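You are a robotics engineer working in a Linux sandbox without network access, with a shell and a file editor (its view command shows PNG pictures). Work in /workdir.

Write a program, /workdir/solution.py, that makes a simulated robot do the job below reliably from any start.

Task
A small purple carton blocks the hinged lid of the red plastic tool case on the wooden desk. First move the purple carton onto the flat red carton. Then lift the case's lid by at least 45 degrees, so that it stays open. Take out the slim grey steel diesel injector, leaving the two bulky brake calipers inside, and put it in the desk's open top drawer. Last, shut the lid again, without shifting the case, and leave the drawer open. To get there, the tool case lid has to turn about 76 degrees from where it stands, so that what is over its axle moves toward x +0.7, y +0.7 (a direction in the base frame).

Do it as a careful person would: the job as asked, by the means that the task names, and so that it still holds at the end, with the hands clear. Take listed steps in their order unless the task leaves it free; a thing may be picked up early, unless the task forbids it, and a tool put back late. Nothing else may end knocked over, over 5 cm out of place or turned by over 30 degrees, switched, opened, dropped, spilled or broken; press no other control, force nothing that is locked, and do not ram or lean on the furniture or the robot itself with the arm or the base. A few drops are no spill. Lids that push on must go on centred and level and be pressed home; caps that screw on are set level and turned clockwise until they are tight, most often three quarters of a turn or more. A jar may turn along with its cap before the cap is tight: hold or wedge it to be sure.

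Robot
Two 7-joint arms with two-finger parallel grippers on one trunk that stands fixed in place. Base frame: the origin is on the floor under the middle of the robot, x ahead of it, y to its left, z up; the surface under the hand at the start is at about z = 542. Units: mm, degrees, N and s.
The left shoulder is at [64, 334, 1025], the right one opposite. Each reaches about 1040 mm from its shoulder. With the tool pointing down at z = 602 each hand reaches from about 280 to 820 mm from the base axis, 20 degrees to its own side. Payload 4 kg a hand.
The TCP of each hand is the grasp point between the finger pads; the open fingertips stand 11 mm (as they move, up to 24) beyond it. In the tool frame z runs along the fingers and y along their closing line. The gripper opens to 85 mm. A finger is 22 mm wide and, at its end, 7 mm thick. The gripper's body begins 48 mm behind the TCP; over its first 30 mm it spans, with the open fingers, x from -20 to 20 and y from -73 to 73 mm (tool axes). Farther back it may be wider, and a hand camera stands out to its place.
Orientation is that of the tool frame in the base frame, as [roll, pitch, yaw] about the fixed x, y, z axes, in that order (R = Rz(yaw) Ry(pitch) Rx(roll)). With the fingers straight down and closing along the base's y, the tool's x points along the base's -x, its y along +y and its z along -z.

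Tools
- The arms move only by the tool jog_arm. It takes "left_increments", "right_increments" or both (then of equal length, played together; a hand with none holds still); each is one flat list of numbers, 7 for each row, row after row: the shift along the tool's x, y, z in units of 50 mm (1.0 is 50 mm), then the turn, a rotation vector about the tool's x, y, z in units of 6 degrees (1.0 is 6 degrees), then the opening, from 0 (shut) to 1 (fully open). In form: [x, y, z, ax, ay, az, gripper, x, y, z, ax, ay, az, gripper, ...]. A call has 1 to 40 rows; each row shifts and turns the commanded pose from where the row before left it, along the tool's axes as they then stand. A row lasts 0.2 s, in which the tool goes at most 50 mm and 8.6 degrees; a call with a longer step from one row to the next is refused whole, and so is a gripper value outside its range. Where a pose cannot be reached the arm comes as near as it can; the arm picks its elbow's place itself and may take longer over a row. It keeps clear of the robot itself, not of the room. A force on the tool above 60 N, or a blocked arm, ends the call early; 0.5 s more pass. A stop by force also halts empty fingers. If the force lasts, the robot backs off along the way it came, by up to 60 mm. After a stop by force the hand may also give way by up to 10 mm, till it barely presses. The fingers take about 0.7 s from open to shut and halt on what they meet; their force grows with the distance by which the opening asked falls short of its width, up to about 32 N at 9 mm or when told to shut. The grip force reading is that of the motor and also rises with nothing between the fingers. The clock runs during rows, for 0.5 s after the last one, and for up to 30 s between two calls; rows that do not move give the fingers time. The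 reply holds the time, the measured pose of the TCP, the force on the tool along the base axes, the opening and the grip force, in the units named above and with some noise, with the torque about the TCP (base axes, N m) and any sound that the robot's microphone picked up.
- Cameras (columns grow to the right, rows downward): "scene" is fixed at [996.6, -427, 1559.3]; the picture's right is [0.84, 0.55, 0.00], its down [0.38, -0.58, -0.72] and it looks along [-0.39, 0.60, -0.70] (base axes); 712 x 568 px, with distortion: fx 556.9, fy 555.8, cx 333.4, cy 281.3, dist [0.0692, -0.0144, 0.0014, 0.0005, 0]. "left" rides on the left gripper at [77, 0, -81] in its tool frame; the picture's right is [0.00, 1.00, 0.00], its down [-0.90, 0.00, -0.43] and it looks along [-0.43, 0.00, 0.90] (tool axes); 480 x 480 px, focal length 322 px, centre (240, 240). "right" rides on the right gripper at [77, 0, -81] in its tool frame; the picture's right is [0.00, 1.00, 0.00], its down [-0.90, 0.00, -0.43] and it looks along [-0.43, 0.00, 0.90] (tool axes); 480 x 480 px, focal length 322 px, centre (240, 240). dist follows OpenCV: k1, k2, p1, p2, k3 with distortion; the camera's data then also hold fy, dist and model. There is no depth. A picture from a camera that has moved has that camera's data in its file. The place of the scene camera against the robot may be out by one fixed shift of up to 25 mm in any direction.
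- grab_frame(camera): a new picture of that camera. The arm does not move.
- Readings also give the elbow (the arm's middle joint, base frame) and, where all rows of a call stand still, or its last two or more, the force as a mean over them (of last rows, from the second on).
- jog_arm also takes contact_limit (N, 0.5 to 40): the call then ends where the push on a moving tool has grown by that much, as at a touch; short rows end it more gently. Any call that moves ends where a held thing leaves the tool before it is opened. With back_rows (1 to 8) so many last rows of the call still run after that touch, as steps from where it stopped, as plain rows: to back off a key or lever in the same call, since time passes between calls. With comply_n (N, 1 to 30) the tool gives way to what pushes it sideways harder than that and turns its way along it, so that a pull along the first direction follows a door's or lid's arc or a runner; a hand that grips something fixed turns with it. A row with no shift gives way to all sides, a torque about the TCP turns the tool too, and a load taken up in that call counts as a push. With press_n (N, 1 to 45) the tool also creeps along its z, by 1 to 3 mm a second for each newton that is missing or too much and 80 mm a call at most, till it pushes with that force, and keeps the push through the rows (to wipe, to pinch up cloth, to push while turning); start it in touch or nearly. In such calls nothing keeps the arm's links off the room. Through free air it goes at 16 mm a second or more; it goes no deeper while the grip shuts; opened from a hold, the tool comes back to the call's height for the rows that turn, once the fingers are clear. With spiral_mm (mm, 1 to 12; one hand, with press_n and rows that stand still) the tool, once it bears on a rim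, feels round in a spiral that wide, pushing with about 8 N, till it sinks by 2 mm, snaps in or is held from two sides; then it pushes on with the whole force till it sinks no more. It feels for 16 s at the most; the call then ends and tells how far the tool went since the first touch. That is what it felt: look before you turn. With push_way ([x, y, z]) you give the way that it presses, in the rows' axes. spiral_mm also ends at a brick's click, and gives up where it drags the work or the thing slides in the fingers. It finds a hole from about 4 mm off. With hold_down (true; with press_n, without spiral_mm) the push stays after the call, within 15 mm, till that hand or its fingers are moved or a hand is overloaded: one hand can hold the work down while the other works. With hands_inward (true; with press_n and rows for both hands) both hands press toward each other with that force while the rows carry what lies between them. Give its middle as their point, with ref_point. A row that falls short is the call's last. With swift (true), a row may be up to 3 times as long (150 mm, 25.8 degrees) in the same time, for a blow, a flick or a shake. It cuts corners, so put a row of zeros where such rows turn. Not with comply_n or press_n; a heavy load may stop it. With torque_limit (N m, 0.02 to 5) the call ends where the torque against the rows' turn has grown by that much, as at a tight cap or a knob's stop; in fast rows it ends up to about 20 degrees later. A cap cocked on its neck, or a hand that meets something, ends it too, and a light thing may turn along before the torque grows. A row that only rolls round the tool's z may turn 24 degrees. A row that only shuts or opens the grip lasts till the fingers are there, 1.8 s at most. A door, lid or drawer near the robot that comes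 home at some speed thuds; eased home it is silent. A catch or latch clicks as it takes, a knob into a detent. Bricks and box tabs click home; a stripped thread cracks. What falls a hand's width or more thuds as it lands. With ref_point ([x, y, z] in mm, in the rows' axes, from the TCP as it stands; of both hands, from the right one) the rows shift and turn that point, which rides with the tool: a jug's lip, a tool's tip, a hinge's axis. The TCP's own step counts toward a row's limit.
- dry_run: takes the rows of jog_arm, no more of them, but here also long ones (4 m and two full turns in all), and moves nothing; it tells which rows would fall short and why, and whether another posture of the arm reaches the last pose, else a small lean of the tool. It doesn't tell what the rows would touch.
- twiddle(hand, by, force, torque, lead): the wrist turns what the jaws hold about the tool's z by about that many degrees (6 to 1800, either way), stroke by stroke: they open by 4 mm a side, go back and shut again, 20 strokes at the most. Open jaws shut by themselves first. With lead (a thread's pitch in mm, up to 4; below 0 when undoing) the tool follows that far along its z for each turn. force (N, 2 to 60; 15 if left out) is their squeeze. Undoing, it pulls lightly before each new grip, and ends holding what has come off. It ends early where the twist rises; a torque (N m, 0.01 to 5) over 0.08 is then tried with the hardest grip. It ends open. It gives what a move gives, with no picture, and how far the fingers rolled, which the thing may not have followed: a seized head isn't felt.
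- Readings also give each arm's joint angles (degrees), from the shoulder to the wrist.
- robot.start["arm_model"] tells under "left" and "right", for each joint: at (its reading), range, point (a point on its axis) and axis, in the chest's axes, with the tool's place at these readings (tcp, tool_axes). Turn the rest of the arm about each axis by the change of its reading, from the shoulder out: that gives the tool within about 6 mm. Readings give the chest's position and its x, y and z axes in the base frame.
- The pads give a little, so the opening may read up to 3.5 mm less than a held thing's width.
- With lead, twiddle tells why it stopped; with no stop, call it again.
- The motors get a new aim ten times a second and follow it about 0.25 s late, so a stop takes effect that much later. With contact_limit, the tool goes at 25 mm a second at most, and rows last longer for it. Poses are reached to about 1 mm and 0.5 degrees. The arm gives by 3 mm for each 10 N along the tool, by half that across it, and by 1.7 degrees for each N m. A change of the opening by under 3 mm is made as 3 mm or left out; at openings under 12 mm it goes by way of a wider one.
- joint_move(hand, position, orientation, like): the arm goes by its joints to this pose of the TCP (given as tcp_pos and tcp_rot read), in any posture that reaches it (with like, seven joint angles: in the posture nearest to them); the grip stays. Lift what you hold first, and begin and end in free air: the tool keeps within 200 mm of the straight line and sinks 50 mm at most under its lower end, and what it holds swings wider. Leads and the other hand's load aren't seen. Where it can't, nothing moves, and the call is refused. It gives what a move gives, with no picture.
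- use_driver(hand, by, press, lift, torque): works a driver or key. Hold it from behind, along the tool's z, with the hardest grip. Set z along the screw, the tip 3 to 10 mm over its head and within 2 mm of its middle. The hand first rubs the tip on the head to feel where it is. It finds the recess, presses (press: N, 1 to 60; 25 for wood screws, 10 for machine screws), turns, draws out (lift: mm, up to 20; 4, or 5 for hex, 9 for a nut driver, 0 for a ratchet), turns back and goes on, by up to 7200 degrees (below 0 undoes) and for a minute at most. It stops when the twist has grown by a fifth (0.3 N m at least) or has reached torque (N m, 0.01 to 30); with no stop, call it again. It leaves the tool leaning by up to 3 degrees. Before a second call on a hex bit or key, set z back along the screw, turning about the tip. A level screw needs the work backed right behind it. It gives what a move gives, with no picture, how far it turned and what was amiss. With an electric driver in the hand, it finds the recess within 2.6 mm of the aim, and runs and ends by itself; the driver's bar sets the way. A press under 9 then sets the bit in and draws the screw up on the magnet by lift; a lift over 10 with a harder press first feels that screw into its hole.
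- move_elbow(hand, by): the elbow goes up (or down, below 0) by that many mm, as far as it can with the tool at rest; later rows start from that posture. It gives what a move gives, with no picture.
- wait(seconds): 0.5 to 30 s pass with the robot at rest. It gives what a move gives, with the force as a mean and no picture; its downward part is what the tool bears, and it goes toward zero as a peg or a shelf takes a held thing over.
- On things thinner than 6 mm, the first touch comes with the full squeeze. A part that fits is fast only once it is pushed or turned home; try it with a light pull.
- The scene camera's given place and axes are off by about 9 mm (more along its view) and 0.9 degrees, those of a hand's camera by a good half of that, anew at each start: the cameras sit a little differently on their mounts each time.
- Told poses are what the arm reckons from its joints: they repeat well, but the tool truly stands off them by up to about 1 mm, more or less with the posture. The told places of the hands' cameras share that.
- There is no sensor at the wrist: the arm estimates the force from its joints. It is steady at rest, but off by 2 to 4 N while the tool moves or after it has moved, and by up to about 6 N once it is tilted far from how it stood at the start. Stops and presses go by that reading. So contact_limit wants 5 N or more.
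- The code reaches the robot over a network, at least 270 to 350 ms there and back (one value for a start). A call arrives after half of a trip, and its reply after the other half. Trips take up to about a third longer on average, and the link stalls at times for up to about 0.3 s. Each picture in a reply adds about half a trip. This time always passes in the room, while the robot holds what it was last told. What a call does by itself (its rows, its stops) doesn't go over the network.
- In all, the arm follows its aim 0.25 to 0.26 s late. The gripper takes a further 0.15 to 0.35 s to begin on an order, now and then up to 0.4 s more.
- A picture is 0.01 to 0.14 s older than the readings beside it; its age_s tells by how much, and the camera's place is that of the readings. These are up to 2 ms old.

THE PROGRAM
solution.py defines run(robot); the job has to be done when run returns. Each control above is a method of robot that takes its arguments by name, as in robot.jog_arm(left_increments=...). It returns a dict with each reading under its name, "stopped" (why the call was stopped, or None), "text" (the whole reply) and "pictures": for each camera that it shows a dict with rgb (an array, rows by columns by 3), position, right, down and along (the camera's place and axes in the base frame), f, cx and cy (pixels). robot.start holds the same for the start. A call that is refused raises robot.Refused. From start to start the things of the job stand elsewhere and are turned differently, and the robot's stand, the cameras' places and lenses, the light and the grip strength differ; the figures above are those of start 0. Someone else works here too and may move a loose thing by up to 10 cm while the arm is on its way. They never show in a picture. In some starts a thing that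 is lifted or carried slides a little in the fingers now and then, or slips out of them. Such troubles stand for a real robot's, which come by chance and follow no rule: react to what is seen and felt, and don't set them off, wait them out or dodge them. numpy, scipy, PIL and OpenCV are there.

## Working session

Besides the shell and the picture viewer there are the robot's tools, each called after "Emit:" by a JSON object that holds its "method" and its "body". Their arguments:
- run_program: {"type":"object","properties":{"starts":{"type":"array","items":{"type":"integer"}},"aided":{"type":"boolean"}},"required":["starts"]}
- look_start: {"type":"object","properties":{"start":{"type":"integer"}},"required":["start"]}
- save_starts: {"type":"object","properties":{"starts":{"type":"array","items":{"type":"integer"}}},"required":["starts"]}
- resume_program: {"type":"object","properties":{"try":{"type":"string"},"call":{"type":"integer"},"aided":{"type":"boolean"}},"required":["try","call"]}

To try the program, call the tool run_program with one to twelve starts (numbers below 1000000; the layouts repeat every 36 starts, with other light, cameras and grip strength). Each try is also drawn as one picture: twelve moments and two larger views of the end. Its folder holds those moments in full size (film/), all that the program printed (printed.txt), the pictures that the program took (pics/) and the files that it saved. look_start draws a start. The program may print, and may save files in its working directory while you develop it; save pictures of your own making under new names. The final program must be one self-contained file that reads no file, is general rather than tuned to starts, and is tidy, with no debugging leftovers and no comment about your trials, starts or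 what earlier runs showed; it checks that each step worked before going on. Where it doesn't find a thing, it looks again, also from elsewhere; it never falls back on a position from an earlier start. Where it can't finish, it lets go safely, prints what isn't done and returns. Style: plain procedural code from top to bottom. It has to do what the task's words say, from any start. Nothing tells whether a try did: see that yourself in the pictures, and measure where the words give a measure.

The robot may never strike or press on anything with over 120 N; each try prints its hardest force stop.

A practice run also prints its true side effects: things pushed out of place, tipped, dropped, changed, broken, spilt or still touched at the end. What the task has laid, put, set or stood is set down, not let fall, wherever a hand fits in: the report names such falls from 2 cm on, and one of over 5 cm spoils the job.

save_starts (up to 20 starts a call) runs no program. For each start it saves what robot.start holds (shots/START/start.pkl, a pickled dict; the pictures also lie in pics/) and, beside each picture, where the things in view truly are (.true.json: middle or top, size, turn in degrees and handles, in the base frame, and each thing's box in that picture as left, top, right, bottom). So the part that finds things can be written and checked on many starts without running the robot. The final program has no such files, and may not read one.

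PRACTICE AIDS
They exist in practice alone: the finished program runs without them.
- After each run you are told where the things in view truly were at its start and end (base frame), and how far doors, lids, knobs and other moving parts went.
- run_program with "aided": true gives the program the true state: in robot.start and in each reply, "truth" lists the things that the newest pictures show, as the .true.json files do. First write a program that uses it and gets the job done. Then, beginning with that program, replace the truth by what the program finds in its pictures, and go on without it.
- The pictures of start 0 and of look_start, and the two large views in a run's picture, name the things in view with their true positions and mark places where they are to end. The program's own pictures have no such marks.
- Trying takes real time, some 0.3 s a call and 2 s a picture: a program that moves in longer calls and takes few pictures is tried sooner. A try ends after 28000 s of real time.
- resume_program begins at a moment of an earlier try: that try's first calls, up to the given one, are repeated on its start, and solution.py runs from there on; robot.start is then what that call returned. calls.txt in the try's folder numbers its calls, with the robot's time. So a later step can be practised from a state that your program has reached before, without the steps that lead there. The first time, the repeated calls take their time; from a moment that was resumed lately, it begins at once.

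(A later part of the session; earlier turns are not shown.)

```bash
cd /workdir && cat build.sh && wc -l src/*.py && cat src/p0_head.py && cat src/p3_task.py
```

```text
#!/bin/bash
# build.sh stub|real|final
cd /workdir
case $1 in
 stub) cat src/p0_head.py src/p1_motion.py src/p2_stub.py src/p3_task.py src/p9_debug.py > solution.py;;
 real) cat src/p0_head.py src/p1_motion.py src/p2_vision.py src/p3_task.py src/p9_debug.py > solution.py;;
 final) cat src/p0_head.py src/p1_motion.py src/p2_vision.py src/p3_task.py > solution.py;;
esac
python3 -m py_compile solution.py && wc -l solution.py
   51 src/p0_head.py
  387 src/p1_motion.py
   23 src/p2_stub.py
  416 src/p2_vision.py
  512 src/p3_task.py
   73 src/p9_debug.py
 1462 total
"""Clear the tool case's lid, open it, put the injector in the drawer and shut the lid again.

Lengths are in mm and angles in degrees. A pose is a pair (position, axes as columns) in the base
frame; a box is a triple (centre, axes, half sizes).
"""
from functools import cache
from itertools import islice, product
from types import SimpleNamespace

import cv2
import numpy as np
from scipy.ndimage import map_coordinates
from scipy.optimize import minimize
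from scipy.spatial.transform import Rotation

HANDS = ("right", "left")
X, Y, UP = np.eye(3)

# Robot.
UPPER_ARM, FOREARM, WRIST_TO_TCP = 420.8, 314.4, 309.5
JOINT_LOW = np.array([-168, -120, -168, 14, -168, -112, -168])
JOINT_HIGH = np.array([168, 120, 168, 141, 168, 112, 168])
SHOULDER_TORQUE = 39500.0  # N mm
ARM_WEIGHTS = np.array([22.4, 22.6, 12.2])  # N, as if they hung at the elbow, the wrist and the TCP.
MOUNT_PLAY = np.array([2.5, 2.5, 5.0, 0.3, 0.3, 0.3])  # How far a hand camera may sit off its told pose.
WIDE = 85.0
JAW_DEPTH = 25.0  # What reaches farther behind the TCP is caught by the fingers' links.

# Desk. Its frame lies under the top's front left corner, x toward the wall and y to the left.
DESK_TOP, DESK_THICKNESS, DESK_DEPTH, DESK_WIDTH = 740.0, 25.0, 515.0, 1100.0
DRAWER_FLOOR, DRAWER_RIM, DRAWER_FRONT_TOP = 542.0, 697.0, 712.0
DRAWER_LEFT, DRAWER_RIGHT = -47.0, -423.0

# Tool case. Its frame lies in the middle of the hinge, with the desk's sense of axes.
HINGE_HEIGHT, CASE_DEPTH, CASE_HALF_WIDTH, CASE_FLOOR = 799.0, 251.0, 150.0, 745.0
CASE_CORNER, CASE_FILLET = 20.0, 7.0
LID_THICKNESS, LIP_UNDERSIDE, LIP_LENGTH = 40.0, 22.0, 14.0
LID_TOP = HINGE_HEIGHT + LID_THICKNESS
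LID_OPEN = 76.0

# Loose things.
PURPLE_SIZE, RED_SIZE = np.array([80.0, 50.0, 50.0]), np.array([100.0, 100.0, 35.0])
CALIPER_PARTS = ((-73, -30, 0), (73, 30, 14)), ((-61, -42, 0), (61, 42, 24)), ((-42, -44, 0), (42, 44, 70))
INJECTOR_SIZE = np.array([80.0, 25.0, 25.0])
INJECTOR_PROFILE = (8, 13.0), (27, 11.0), (40, 6.0)  # Distance from its middle, radius.


class Unfinished(Exception):
    """A step of the job cannot be completed."""


# ---------------------------------------------------------------- looking for things

def calibrate(job, hand):
    """Learn how the hand's camera sits, and the case's exact place, from three rolled views of it."""
    middle = placed(job.case, (-CASE_DEPTH / 2, 0, 20 + job.lid))
    for distance in (300.0, 380.0):
        options = []
        for off, tilt, farther in product(range(-75, 31, 15), (30, 40, 50, 60), (0.0, 50.0)):
            axes = tool_axes(bearing(job.case[1][:, 0]) + off, tilt)
            position = middle - (distance + farther + job.lid) * axes[:, 2]
            poses = [(position, axes @ turn(UP, roll)) for roll in (-80.0, 0.0, 80.0)]
            options.append(option(abs(off) / 5 + abs(tilt - 40) + farther / 3, hand, poses))
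        plan = best(job, options)
        if plan is None:
            continue
        begin(job, plan)
        views = [picture(job, hand)]
        for pose in plan.poses[1:]:
            move(job, hand, [pose])
            views.append(picture(job, hand))
        if fit_mount(job, hand, views):
            return
    raise Unfinished("the tool case cannot be measured")


def survey(job):
    """Find the desk, its drawer and the case from where the hands are, then measure them from nearer by."""
    poses = {hand: pose_now(job, hand) for hand in HANDS}
    for axis, angle in ((Y, 0.0), (Y, -20.0), (X, -20.0), (X, 20.0), (Y, 15.0)):
        for hand, (position, axes) in poses.items() if angle else ():
            move(job, hand, [(position, turn(axis, angle) @ axes)])
        views = [picture(job, hand) for hand in HANDS]
        job.desk = see_desk(job, views)
        job.drawer_out = job.desk and see_drawer(job, views)
        job.case = job.drawer_out and see_case(job, views)
        if job.case:
            break
        job.desk = None
    else:
        raise Unfinished("the desk with its open drawer and the tool case cannot be found")
    calibrate(job, HANDS[0])
    view = look_at(job, placed(job.desk, (30, -150, DESK_TOP)), 500.0, slant=10.0)
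    job.desk = see_desk(job, [view]) or job.desk
    job.drawer_out = see_drawer(job, [view]) or job.drawer_out
    job.red = see_red(job, view)


def search_points(job):
    """Points to look at that cover the case and the desk's working area."""
    around = [placed(job.desk, (x, y, DESK_TOP)) for x, y in ((130, -150), (80, -450), (380, -200))]
    return [placed(job.case, (-CASE_DEPTH / 2, 0, LID_THICKNESS))] + around


def locate(job, see, name, last_seen):
    """Find a carton where it was last seen, or else anywhere on the desk, and measure it in a view aimed at it."""
    targets = [(last_seen[0], 300.0)] if last_seen else []
    for target, distance in targets + [(point, 420.0) for point in search_points(job)]:
        found = see(job, look_at(job, target, distance))
        if found and np.linalg.norm(found[0] - target) > 100.0:
            found = see(job, look_at(job, found[0], 300.0))
        if found:
            return found
    raise Unfinished(f"the {name} cannot be found")


def measure_lid(job):
    middle = placed(job.case, (-110, 0, 110))
    for aside in (-30.0, 20.0):
        angle = see_lid(job, look_at(job, middle, 480.0, slant=50.0, aside=aside))
        if angle is not None:
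            job.lid = angle
            return
    raise Unfinished("the lid cannot be made out")


# ---------------------------------------------------------------- handling loose things

def holds(job, hand):
    return job.now[hand + "_opening"] > job.opening[hand] + 2.0 and job.now[hand + "_finger_force"] > 3.0


def carried(grasp, foot, spot, swing):
    """The tool's pose that brings a held thing's foot onto the spot, swung about the vertical."""
    return spot + turn(UP, swing) @ (grasp[0] - foot), turn(UP, swing) @ grasp[1]


def swing_between(box, other):
    period = 180.0 if box[2][0] > box[2][1] else 90.0
    return wrapped(bearing(other[1][:, 0]) - bearing(box[1][:, 0]), period)


def same_place(box, other):
    return other is not None and np.linalg.norm(box[0] - other[0]) < 8.0 and abs(swing_between(box, other)) < 12.0


def set_down(job, hand, opening):
    """Lower what is held until a second touch confirms that it stands, then open the fingers."""
    for _ in range(8):
        pose = pose_now(job, hand)
        if not holds(job, hand):
            break
        if feel(job, hand, shifted(pose, -55.0)) and pose[0][2] - pose_now(job, hand)[0][2] < 3.0:
            break
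    set_grip(job, hand, opening)


def pick(job, plan, box, see, attempt):
    """Close in on a thing, checking that it stays put, then grip and lift it. True if it is held.

    Close views can be too dark to tell, so every third attempt goes by touch and the width in the jaws alone.
    """
    def check(near):
        return near if attempt % 3 == 2 else see(job, picture(job, hand), near)

    hand, (gate, hover, grasp, lifted) = plan.hand, plan.poses
    if hand not in job.mounts:
        calibrate(job, hand)
    begin(job, plan)
    move(job, hand, [hover], step=20.0)
    seen = check(box)
    if same_place(box, seen):
        hover, grasp = (carried(pose, box[0], seen[0], swing_between(box, seen)) for pose in (hover, grasp))
        blocked = move(job, hand, [hover, grasp], step=5.0, contact_limit=8.0)
        if not blocked and same_place(seen, check(seen)):
            set_grip(job, hand, plan.grip)
            if holds(job, hand) and plan.widths[0] < job.now[hand + "_opening"] < plan.widths[1]:
                if not move(job, hand, [lifted], step=12.0) and holds(job, hand):
                    return True
            set_down(job, hand, plan.opening)
    move(job, hand, [hover, gate], step=20.0)
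    job.failed.append(gate[0])
    return False


def carry(job, hand, poses):
    """Take a held thing through the poses, higher up once it hangs low in the fingers. False if it is lost."""
    sag = 0.0
    for pose in poses:
        if move(job, hand, [shifted(pose, sag)], step=25.0) and holds(job, hand):
            sag = 50.0
            move(job, hand, [shifted(pose_now(job, hand), sag), shifted(pose, sag)], step=20.0)
        if not holds(job, hand):
            return False
    return True


# ---------------------------------------------------------------- the purple carton

def carton_grasps(job):
    """Grasps across the carton: squarely, or askew so that the jaws turn it, or else by its ends."""
    centre, axes, half = job.purple
    options = []
    for hand, side, skew, tilt in product(HANDS, range(4), (0, -10, 10, -20, 20), range(10, 71, 10)):
        width, length = 2 * half[1 - side % 2], 2 * half[side % 2]
        if width > length and skew:
            continue
        heading = bearing(axes[:, 0]) + 90 * side
        inside = min((JAW_DEPTH - 14 * np.cos(np.radians(tilt))) / np.sin(np.radians(tilt)), length / 2)
        grasp = centre + turn(UP, heading) @ (inside - length / 2, 0, half[2] - 14), tool_axes(heading + skew, tilt)
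        lifted = shifted(grasp, LID_TOP + 30 - foot_of(job.purple)[2])
        cost = change_cost(job, hand) + abs(tilt - 20) / 2 + abs(skew) + 1.5 * (width - PURPLE_SIZE[1])
        options.append(option(cost, hand, [shifted(grasp, 35, 80), shifted(grasp, 18, 35), grasp, lifted],
                              widths=(width - 4, width + 4), grip=width - 4.5, skew=skew))
    return options


def carton_deliveries(job, plan, spots):
    """Ways to set the lifted carton on one of the spots; on the lid, lengthwise toward the other arm."""
    grasp, lifted = plan.poses[2:]
    other = shoulder(job, HANDS[plan.hand == HANDS[0]])
    options = []
    for spot, swing in product(spots, range(-165, 180, 15)):
        down = carried(grasp, foot_of(job.purple), spot, swing)
        cost = abs(swing) / 10
        if spot[2] > HINGE_HEIGHT:
            length = bearing(down[1][:, 1]) + (90 if plan.grip < PURPLE_SIZE[1] else 0)
            cost += abs(wrapped(length - bearing(spot - other), 180)) + np.linalg.norm(spot - other) / 5
        poses = [lifted, shifted(down, lifted[0][2] - down[0][2]), shifted(down, 28), down,
                 shifted(down, 18, 35), shifted(down, 60, 70)]
        options.append(option(cost, plan.hand, poses, spot=spot, swing=swing))
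    return options


def plan_carton(job):
    """A grasp and a way onto the red carton, or else to a place on the lid that the other arm reaches."""
    handover = [placed(job.case, (x, y, LID_THICKNESS)) for x in (-195, -150) for y in (-70, 0, 80)]
    for spots in ([top_of(job.red)], handover):
        for plan in islice(workable(job, carton_grasps(job), ("purple",)), 40):
            way = best(job, carton_deliveries(job, plan, spots), ("purple",), plan.last)
            if way:
                return plan, way
    raise Unfinished("the cartons are out of reach")


def place_carton(job, plan, way):
    """Carry the held carton to its spot and set it down; back it goes if the red carton has been moved."""
    hand, (lifted, above, near, _, *away) = plan.hand, way.poses
    for pose in (above, near):
        if not carry(job, hand, [pose]):
            away = [shifted(pose_now(job, hand), 40, 50)]
            break
        if not red_in_place(job, picture(job, hand)):
            carry(job, hand, [above, lifted])
            away = plan.poses[1::-1]
            break
    else:
        half = job.purple[2]
        job.purple = way.spot + half[2] * UP, turn(UP, way.swing + plan.skew) @ job.purple[1], half
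    set_down(job, hand, WIDE)
    move(job, hand, away, step=20.0)


def move_carton(job):
    for attempt in range(10):
        job.red = locate(job, see_red, "flat red carton", job.red)
        job.purple = locate(job, see_purple, "purple carton", job.purple)
        if np.linalg.norm(foot_of(job.purple) - top_of(job.red)) < 20.0:
            return
        plan, way = plan_carton(job)
        if pick(job, plan, job.purple, see_purple, attempt):
            place_carton(job, plan, way)
    raise Unfinished("the purple carton does not stay on the red carton")


# ---------------------------------------------------------------- the lid

def hook_pose(job, hook, angle, gap, below=0.0):
    """The open hand, rolled on its side, with its lower fingertip at the lip of the lid at this angle.

    The tip stands `gap` off the lid's front and `below` under the lip.
    """
    part = np.clip(angle / LID_OPEN, 0, 1)
    tilt, lean = (np.interp(part, (0, 1), ends) for ends in (hook.tilts, hook.leans))
    roll = 90.0 if hook.leans[1] < 0 else -90.0
    axes = tool_axes(bearing(job.case[1][:, 0]), tilt) @ turn(UP, roll) @ turn(Y, abs(lean))
    lid = lid_pose(job.case, angle)
    corners = np.array([(x, -np.sign(axes[2, 1]) * WIDE / 2, fingertip_reach(WIDE)) for x in (-11, 11)])
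    tip = max(corners @ axes.T, key=lambda corner: corner @ lid[1][:, 0])
    return placed(lid, (-CASE_DEPTH - gap, hook.along, LIP_UNDERSIDE - below)) - tip, axes


def hooks(job):
    """Ways to hold a fingertip under the lip, each with its cost and hand."""
    for hand, low, high, lean, part, along in product(
            HANDS, (45, 55, 62), (52, 62, 70), (-50, -35, -20, -5, 10, 25), (1.0, 0.3), (0.0, 25.0)):
        cost = change_cost(job, hand) + (62 - low) / 2 + abs(high - 62) / 2 + abs(lean + 10) / 4 + along / 4 - part
        clear = LIP_LENGTH / np.tan(np.radians(low)) + 3.0
        yield cost, hand, SimpleNamespace(tilts=(low, high), leans=(part * lean, lean), along=along, clear=clear)


def plan_raising(job, gap):
    """A way to swing the lid up by its lip, in a posture with as much strength for the catch as may be."""
    options = []
    for cost, hand, hook in hooks(job):
        outside = hook_pose(job, hook, 0, 22.0, hook.clear)
        poses = [shifted(outside, 50, 20), outside, hook_pose(job, hook, 0, gap, hook.clear)]
        poses += [hook_pose(job, hook, angle, gap) for angle in np.linspace(0, LID_OPEN, 6)]
        options.append(option(cost, hand, poses + [shifted(hook_pose(job, hook, LID_OPEN, 22.0, 25.0), 0, 50)], hook=hook))
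    for lift in (21.0, 17.0, 13.0, 0.0):
        plan = best(job, options, ("lid",), lift=lift)
        if plan:
            return plan
    raise Unfinished("the lid is out of reach")


def unlatch(job, hand, under, raised):
    """Lift the lip off its catch, gently or else with a tug. True if the hand then bears the lid alone."""
    for step in (2.0, 12.0, 30.0):
        unloaded = job.now[hand + "_force"][2]
        if not move(job, hand, [raised], step) and unloaded - job.now[hand + "_force"][2] < 12.0:
            return True
        move(job, hand, [under], step=5.0)
    return False


def swing_up(job, hand, hook, gap):
    """Lead the unlatched lid up along its arc, and back down if it is blocked. The angle at which it ends."""
    stages = np.linspace(4.0, LID_OPEN, 5)
    for start, end in zip(stages, stages[1:]):
        arc = [hook_pose(job, hook, a, np.interp(a, (40, 70), (gap, gap + 3))) for a in np.linspace(start, end, 7)[1:]]
        if move(job, hand, arc):
            move(job, hand, [hook_pose(job, hook, a, gap) for a in np.linspace(start, 0, 20)], step=10.0)
            return 0.0
    return LID_OPEN


def raise_lid(job, plan, gap):
    hand, hook = plan.hand, plan.hook
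    outside, under = (hook_pose(job, hook, 0, distance, hook.clear) for distance in (22.0, gap))
    begin(job, plan)
    move(job, hand, [outside], step=15.0)
    if feel(job, hand, under):
        gap += np.linalg.norm(under[0] - pose_now(job, hand)[0])
    freed = unlatch(job, hand, hook_pose(job, hook, 0, gap, hook.clear), hook_pose(job, hook, 4.0, gap))
    job.lid = swing_up(job, hand, hook, gap) if freed else 0.0
    away = [hook_pose(job, hook, job.lid, 22.0, 25.0), plan.poses[-1]] if job.lid else [outside, plan.poses[0]]
    move(job, hand, away, step=15.0)


def open_lid(job):
    for attempt, gap in enumerate((5.0, 3.0, 1.5)):
        if job.lid < 60.0:
            plan = plan_raising(job, gap)
            if attempt or plan.hand not in job.mounts:
                calibrate(job, plan.hand)
            raise_lid(job, plan, gap)
        measure_lid(job)
        if job.lid >= 60.0:
            return
    raise Unfinished("the lid does not stay open")


def lower_lid(job, press):
    """Draw the lid forward by a fingertip pressed on its edge, then let its lip ride down on that finger."""
    top, options = job.lid, []
    for cost, hand, hook in hooks(job):
        near = hook_pose(job, hook, top, 22.0, 14.0)
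        outside = hook_pose(job, hook, 0, 22.0, hook.clear)
        poses = [shifted(near, 10, 60), near] + [hook_pose(job, hook, a, 5.0) for a in np.linspace(top + 1, 0, 6)]
        options.append(option(cost, hand, poses + [outside, shifted(outside, 50, 20)], hook=hook))
    plan = best(job, options, ("lid",))
    if plan is None:
        raise Unfinished("the open lid is out of reach")
    hand, hook = plan.hand, plan.hook
    begin(job, plan)
    move(job, hand, [plan.poses[1]], step=20.0)
    move(job, hand, [hook_pose(job, hook, top, 10.0, 4.0), hook_pose(job, hook, top + 1, 7.0),
                     hook_pose(job, hook, top + 1, -press)], step=3.0)
    stages = np.linspace(top + 1, 6.0, 5)
    for start, end in zip(stages, stages[1:]):
        move(job, hand, [hook_pose(job, hook, a, np.interp(a, (42, 56), (5.0, -press))) for a in np.linspace(start, end, 9)[1:]])
    move(job, hand, [hook_pose(job, hook, 0, 5.0, hook.clear)], step=3.0)
    move(job, hand, plan.poses[-2:], step=15.0)
    measure_lid(job)


def press_lid(job):
    """Press the lid home over its catch. True if its top then lies at the height of a shut lid."""
    spot, options = placed(job.case, (35 - CASE_DEPTH, 0, LID_THICKNESS)), []
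    for hand, off, tilt in product(HANDS, range(-75, 31, 15), range(10, 61, 10)):
        axes = tool_axes(bearing(job.case[1][:, 0]) + off, tilt)
        shut = spot - axes @ (-11, 0, fingertip_reach(0)), axes
        options.append(option(change_cost(job, hand) + tilt / 3 + abs(off) / 20, hand, [shifted(shut, 60, 20), shut], 0.0))
    plan = best(job, options, ("lid",))
    if plan is None:
        raise Unfinished("the lid's top is out of reach")
    hand, (gate, shut) = plan.hand, plan.poses
    begin(job, plan)
    move(job, hand, [shifted(shut, 25)], step=15.0)
    feel(job, hand, shifted(shut, -10), 8.0)
    for force in (15.0, 25.0, 35.0, 45.0):
        if pose_now(job, hand)[0][2] > shut[0][2] + 3.0:
            send_rows(job, hand, np.zeros((6, 6)), press_n=force, push_way=(-UP @ shut[1]).tolist())
    home = pose_now(job, hand)[0][2] <= shut[0][2] + 3.0
    move(job, hand, [gate], step=15.0)
    return home


def shut_lid(job):
    measure_lid(job)
    for press in (4.0, 6.0, 8.0, 10.0):
        if job.lid > 6.0:
            lower_lid(job, press)
        if job.lid <= 6.0:
            home = press_lid(job)
            measure_lid(job)
            if home and job.lid < 1.6:
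                return
    raise Unfinished("the lid does not shut")


# ---------------------------------------------------------------- the injector

def injector_grasp(job, injector, grasp, opening, cost):
    """The options of both hands to take the injector in this pose."""
    poses = [shifted(grasp, 60, 70), shifted(grasp, 30, 35), grasp,
             shifted(grasp, HINGE_HEIGHT + 30 - foot_of(injector)[2])]
    for hand in HANDS:
        aside = wrapped(bearing(grasp[1][:, 0]) - bearing(grasp[0] - shoulder(job, hand)))
        yield option(cost + change_cost(job, hand) + abs(aside) / 10, hand, poses, opening, widths=(14, 33), grip=0.0)


def injector_grasps(job, injector):
    """Grasps as near as may be to the hexagon in the injector's middle; if it lies askew, the jaws turn it."""
    centre, length = injector[0], injector[1][:, 0]
    if abs(length[2]) > 0.95:
        for off, tilt, back in product(range(-180, 180, 15), range(0, 61, 10), (-5.0, 3.0, 11.0)):
            grasp = shifted((centre, tool_axes(bearing(job.case[1][:, 0]) + off, tilt)), back=back)
            yield from injector_grasp(job, injector, grasp, 55.0, abs(tilt - 15) / 2 + back / 2 + abs(wrapped(off, 60)))
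        return
    for end, skew, tilt, lean in product((0, 180), range(-45, 46, 15), range(-10, 51, 10), range(-24, 25, 12)):
        heading = bearing(length) + end + skew
        axes = tool_axes(heading, 0) @ turn(X, lean) @ turn(Y, tilt)
        tips = centre + turn(UP, heading) @ (tilt / 5, 0, 11 * abs(np.sin(np.radians(tilt))) + abs(lean) / 3 - 10)
        for along, across in product(range(-24, 25, 12), (-5, 0, 5)):
            if abs(along) + abs(skew) <= 45:
                grasp = shifted((tips + along * length + across * turn(UP, heading)[:, 1], axes), back=fingertip_reach(20.0))
                cost = abs(tilt - 15) / 2 + abs(skew) + lean ** 2 / 15 + abs(along) + 8 * abs(across)
                yield from injector_grasp(job, injector, grasp, 40.0 + 0.6 * abs(skew), cost)


def drawer_deliveries(job, plan, injector, room):
    grasp, lifted = plan.poses[2:]
    options = []
    for (spot, free), swing in product(room, range(-165, 180, 15)):
        down = carried(grasp, foot_of(injector), spot, swing)
        above = shifted(down, lifted[0][2] - down[0][2])
        poses = [lifted, above, shifted(down, 35), down, shifted(down, 15, 25), shifted(above, 0, 25)]
        options.append(option(abs(swing) / 10 + max(75 - free, 0), plan.hand, poses, 45.0, spot=spot))
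    return options


def plan_injector(job, injector, room):
    for plan in islice(workable(job, injector_grasps(job, injector)), 40):
        way = best(job, drawer_deliveries(job, plan, injector, room), (), plan.last)
        if way:
            return plan, way
    raise Unfinished("the injector is out of reach")


def look_in_drawer(job, slant=10.0):
    return look_at(job, placed(job.desk, (-80, -215, DRAWER_FLOOR)), 420.0, slant)


def look_for_injector(job, target, floor, aside):
    """Look down on a place and, if the injector seems to be there, once more from the side."""
    view = look_at(job, target, 300.0, slant=10.0)
    if floor == CASE_FLOOR:
        job.calipers = see_calipers(job, view)
    if blobs(injector_clue(job, view, floor) > 0, 200):
        return see_injector(job, [view, look_at(job, target, 300.0, slant=30.0, aside=aside)], floor)
    return None


def find_injector(job):
    """Look for the injector in the case, in the drawer, all over the desk, and once more from other sides."""
    inside, before = (placed(job.case, (x, 0, -20)) for x in (-150, -CASE_DEPTH - 50))
    for aside, slant in ((-40.0, 10.0), (40.0, 30.0)):
        found = look_for_injector(job, inside, CASE_FLOOR, aside)
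        found = found or see_injector(job, [look_in_drawer(job, slant)], DRAWER_FLOOR)
        for target in [before] + search_points(job)[1:3]:
            found = found or look_for_injector(job, target, DESK_TOP, aside)
        if found:
            return found
    return None


def move_injector(job):
    room = see_drawer_room(job, look_in_drawer(job))
    injector, over_drawer = find_injector(job), False
    for attempt in range(10):
        if injector is None and over_drawer:
            print("The injector left the fingers in the drawer, but it does not show there.")
            return
        if injector is None:
            raise Unfinished("the injector cannot be found")
        if floor_under(job, injector[0]) == DRAWER_FLOOR:
            return
        plan, way = plan_injector(job, injector, room)
        hand = plan.hand
        if pick(job, plan, injector, follow_injector, attempt):
            if carry(job, hand, way.poses[1:3]):
                set_down(job, hand, 45.0)
                move(job, hand, way.poses[4:], step=20.0)
            else:
                pose = pose_now(job, hand)
                move(job, hand, [shifted(pose, way.poses[0][0][2] + 20 - pose[0][2])], step=20.0)
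        over_drawer = local(job.desk, pose_now(job, hand)[0])[0] < 0
        injector = over_drawer and see_injector(job, [look_in_drawer(job)], DRAWER_FLOOR) or find_injector(job)
    raise Unfinished("the injector does not stay in the fingers")


# ---------------------------------------------------------------- the job

def put_hands_away(job):
    for hand in HANDS:
        rest(job, hand)


def let_go(job):
    """Set down whatever a hand holds, and draw a hand that is down at the work clear of it."""
    for hand in HANDS:
        if holds(job, hand):
            set_down(job, hand, min(job.now[hand + "_opening"] + 20.0, WIDE))
        pose = pose_now(job, hand)
        if hand not in job.resting and pose[0][2] < LID_TOP + CASE_DEPTH + 50:
            move(job, hand, [shifted(pose, 20, 60)], step=5.0, contact_limit=15.0)


def run(robot):
    start = robot.start
    job = SimpleNamespace(
        robot=robot, now=start, chest=(np.array(start["chest position"]), np.array(start["chest axes"]).T),
        arms={hand: {key: np.array(value) for key, value in start["arm_model"][hand].items()} for hand in HANDS},
        opening=dict.fromkeys(HANDS, WIDE), resting=set(), failed=[], mounts={}, casts={},
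        desk=None, drawer_out=None, case=None, lid=0.0, purple=None, red=None, calipers=[])
    steps = [(survey, "finding the desk and the tool case"),
             (move_carton, "moving the purple carton onto the red one"),
             (open_lid, "opening the lid"),
             (move_injector, "putting the injector in the drawer"),
             (shut_lid, "shutting the lid"),
             (put_hands_away, "putting the hands away")]
    setbacks = 0
    while steps and setbacks < 3:
        try:
            steps[0][0](job)
            steps.pop(0)
        except (Unfinished, robot.Refused) as reason:
            print(f"Trouble while {steps[0][1]}: {reason}.")
            setbacks += 1
            let_go(job)
    print("Not done: " + "; ".join(name for _, name in steps) + "." if steps else "The job is done.")
```

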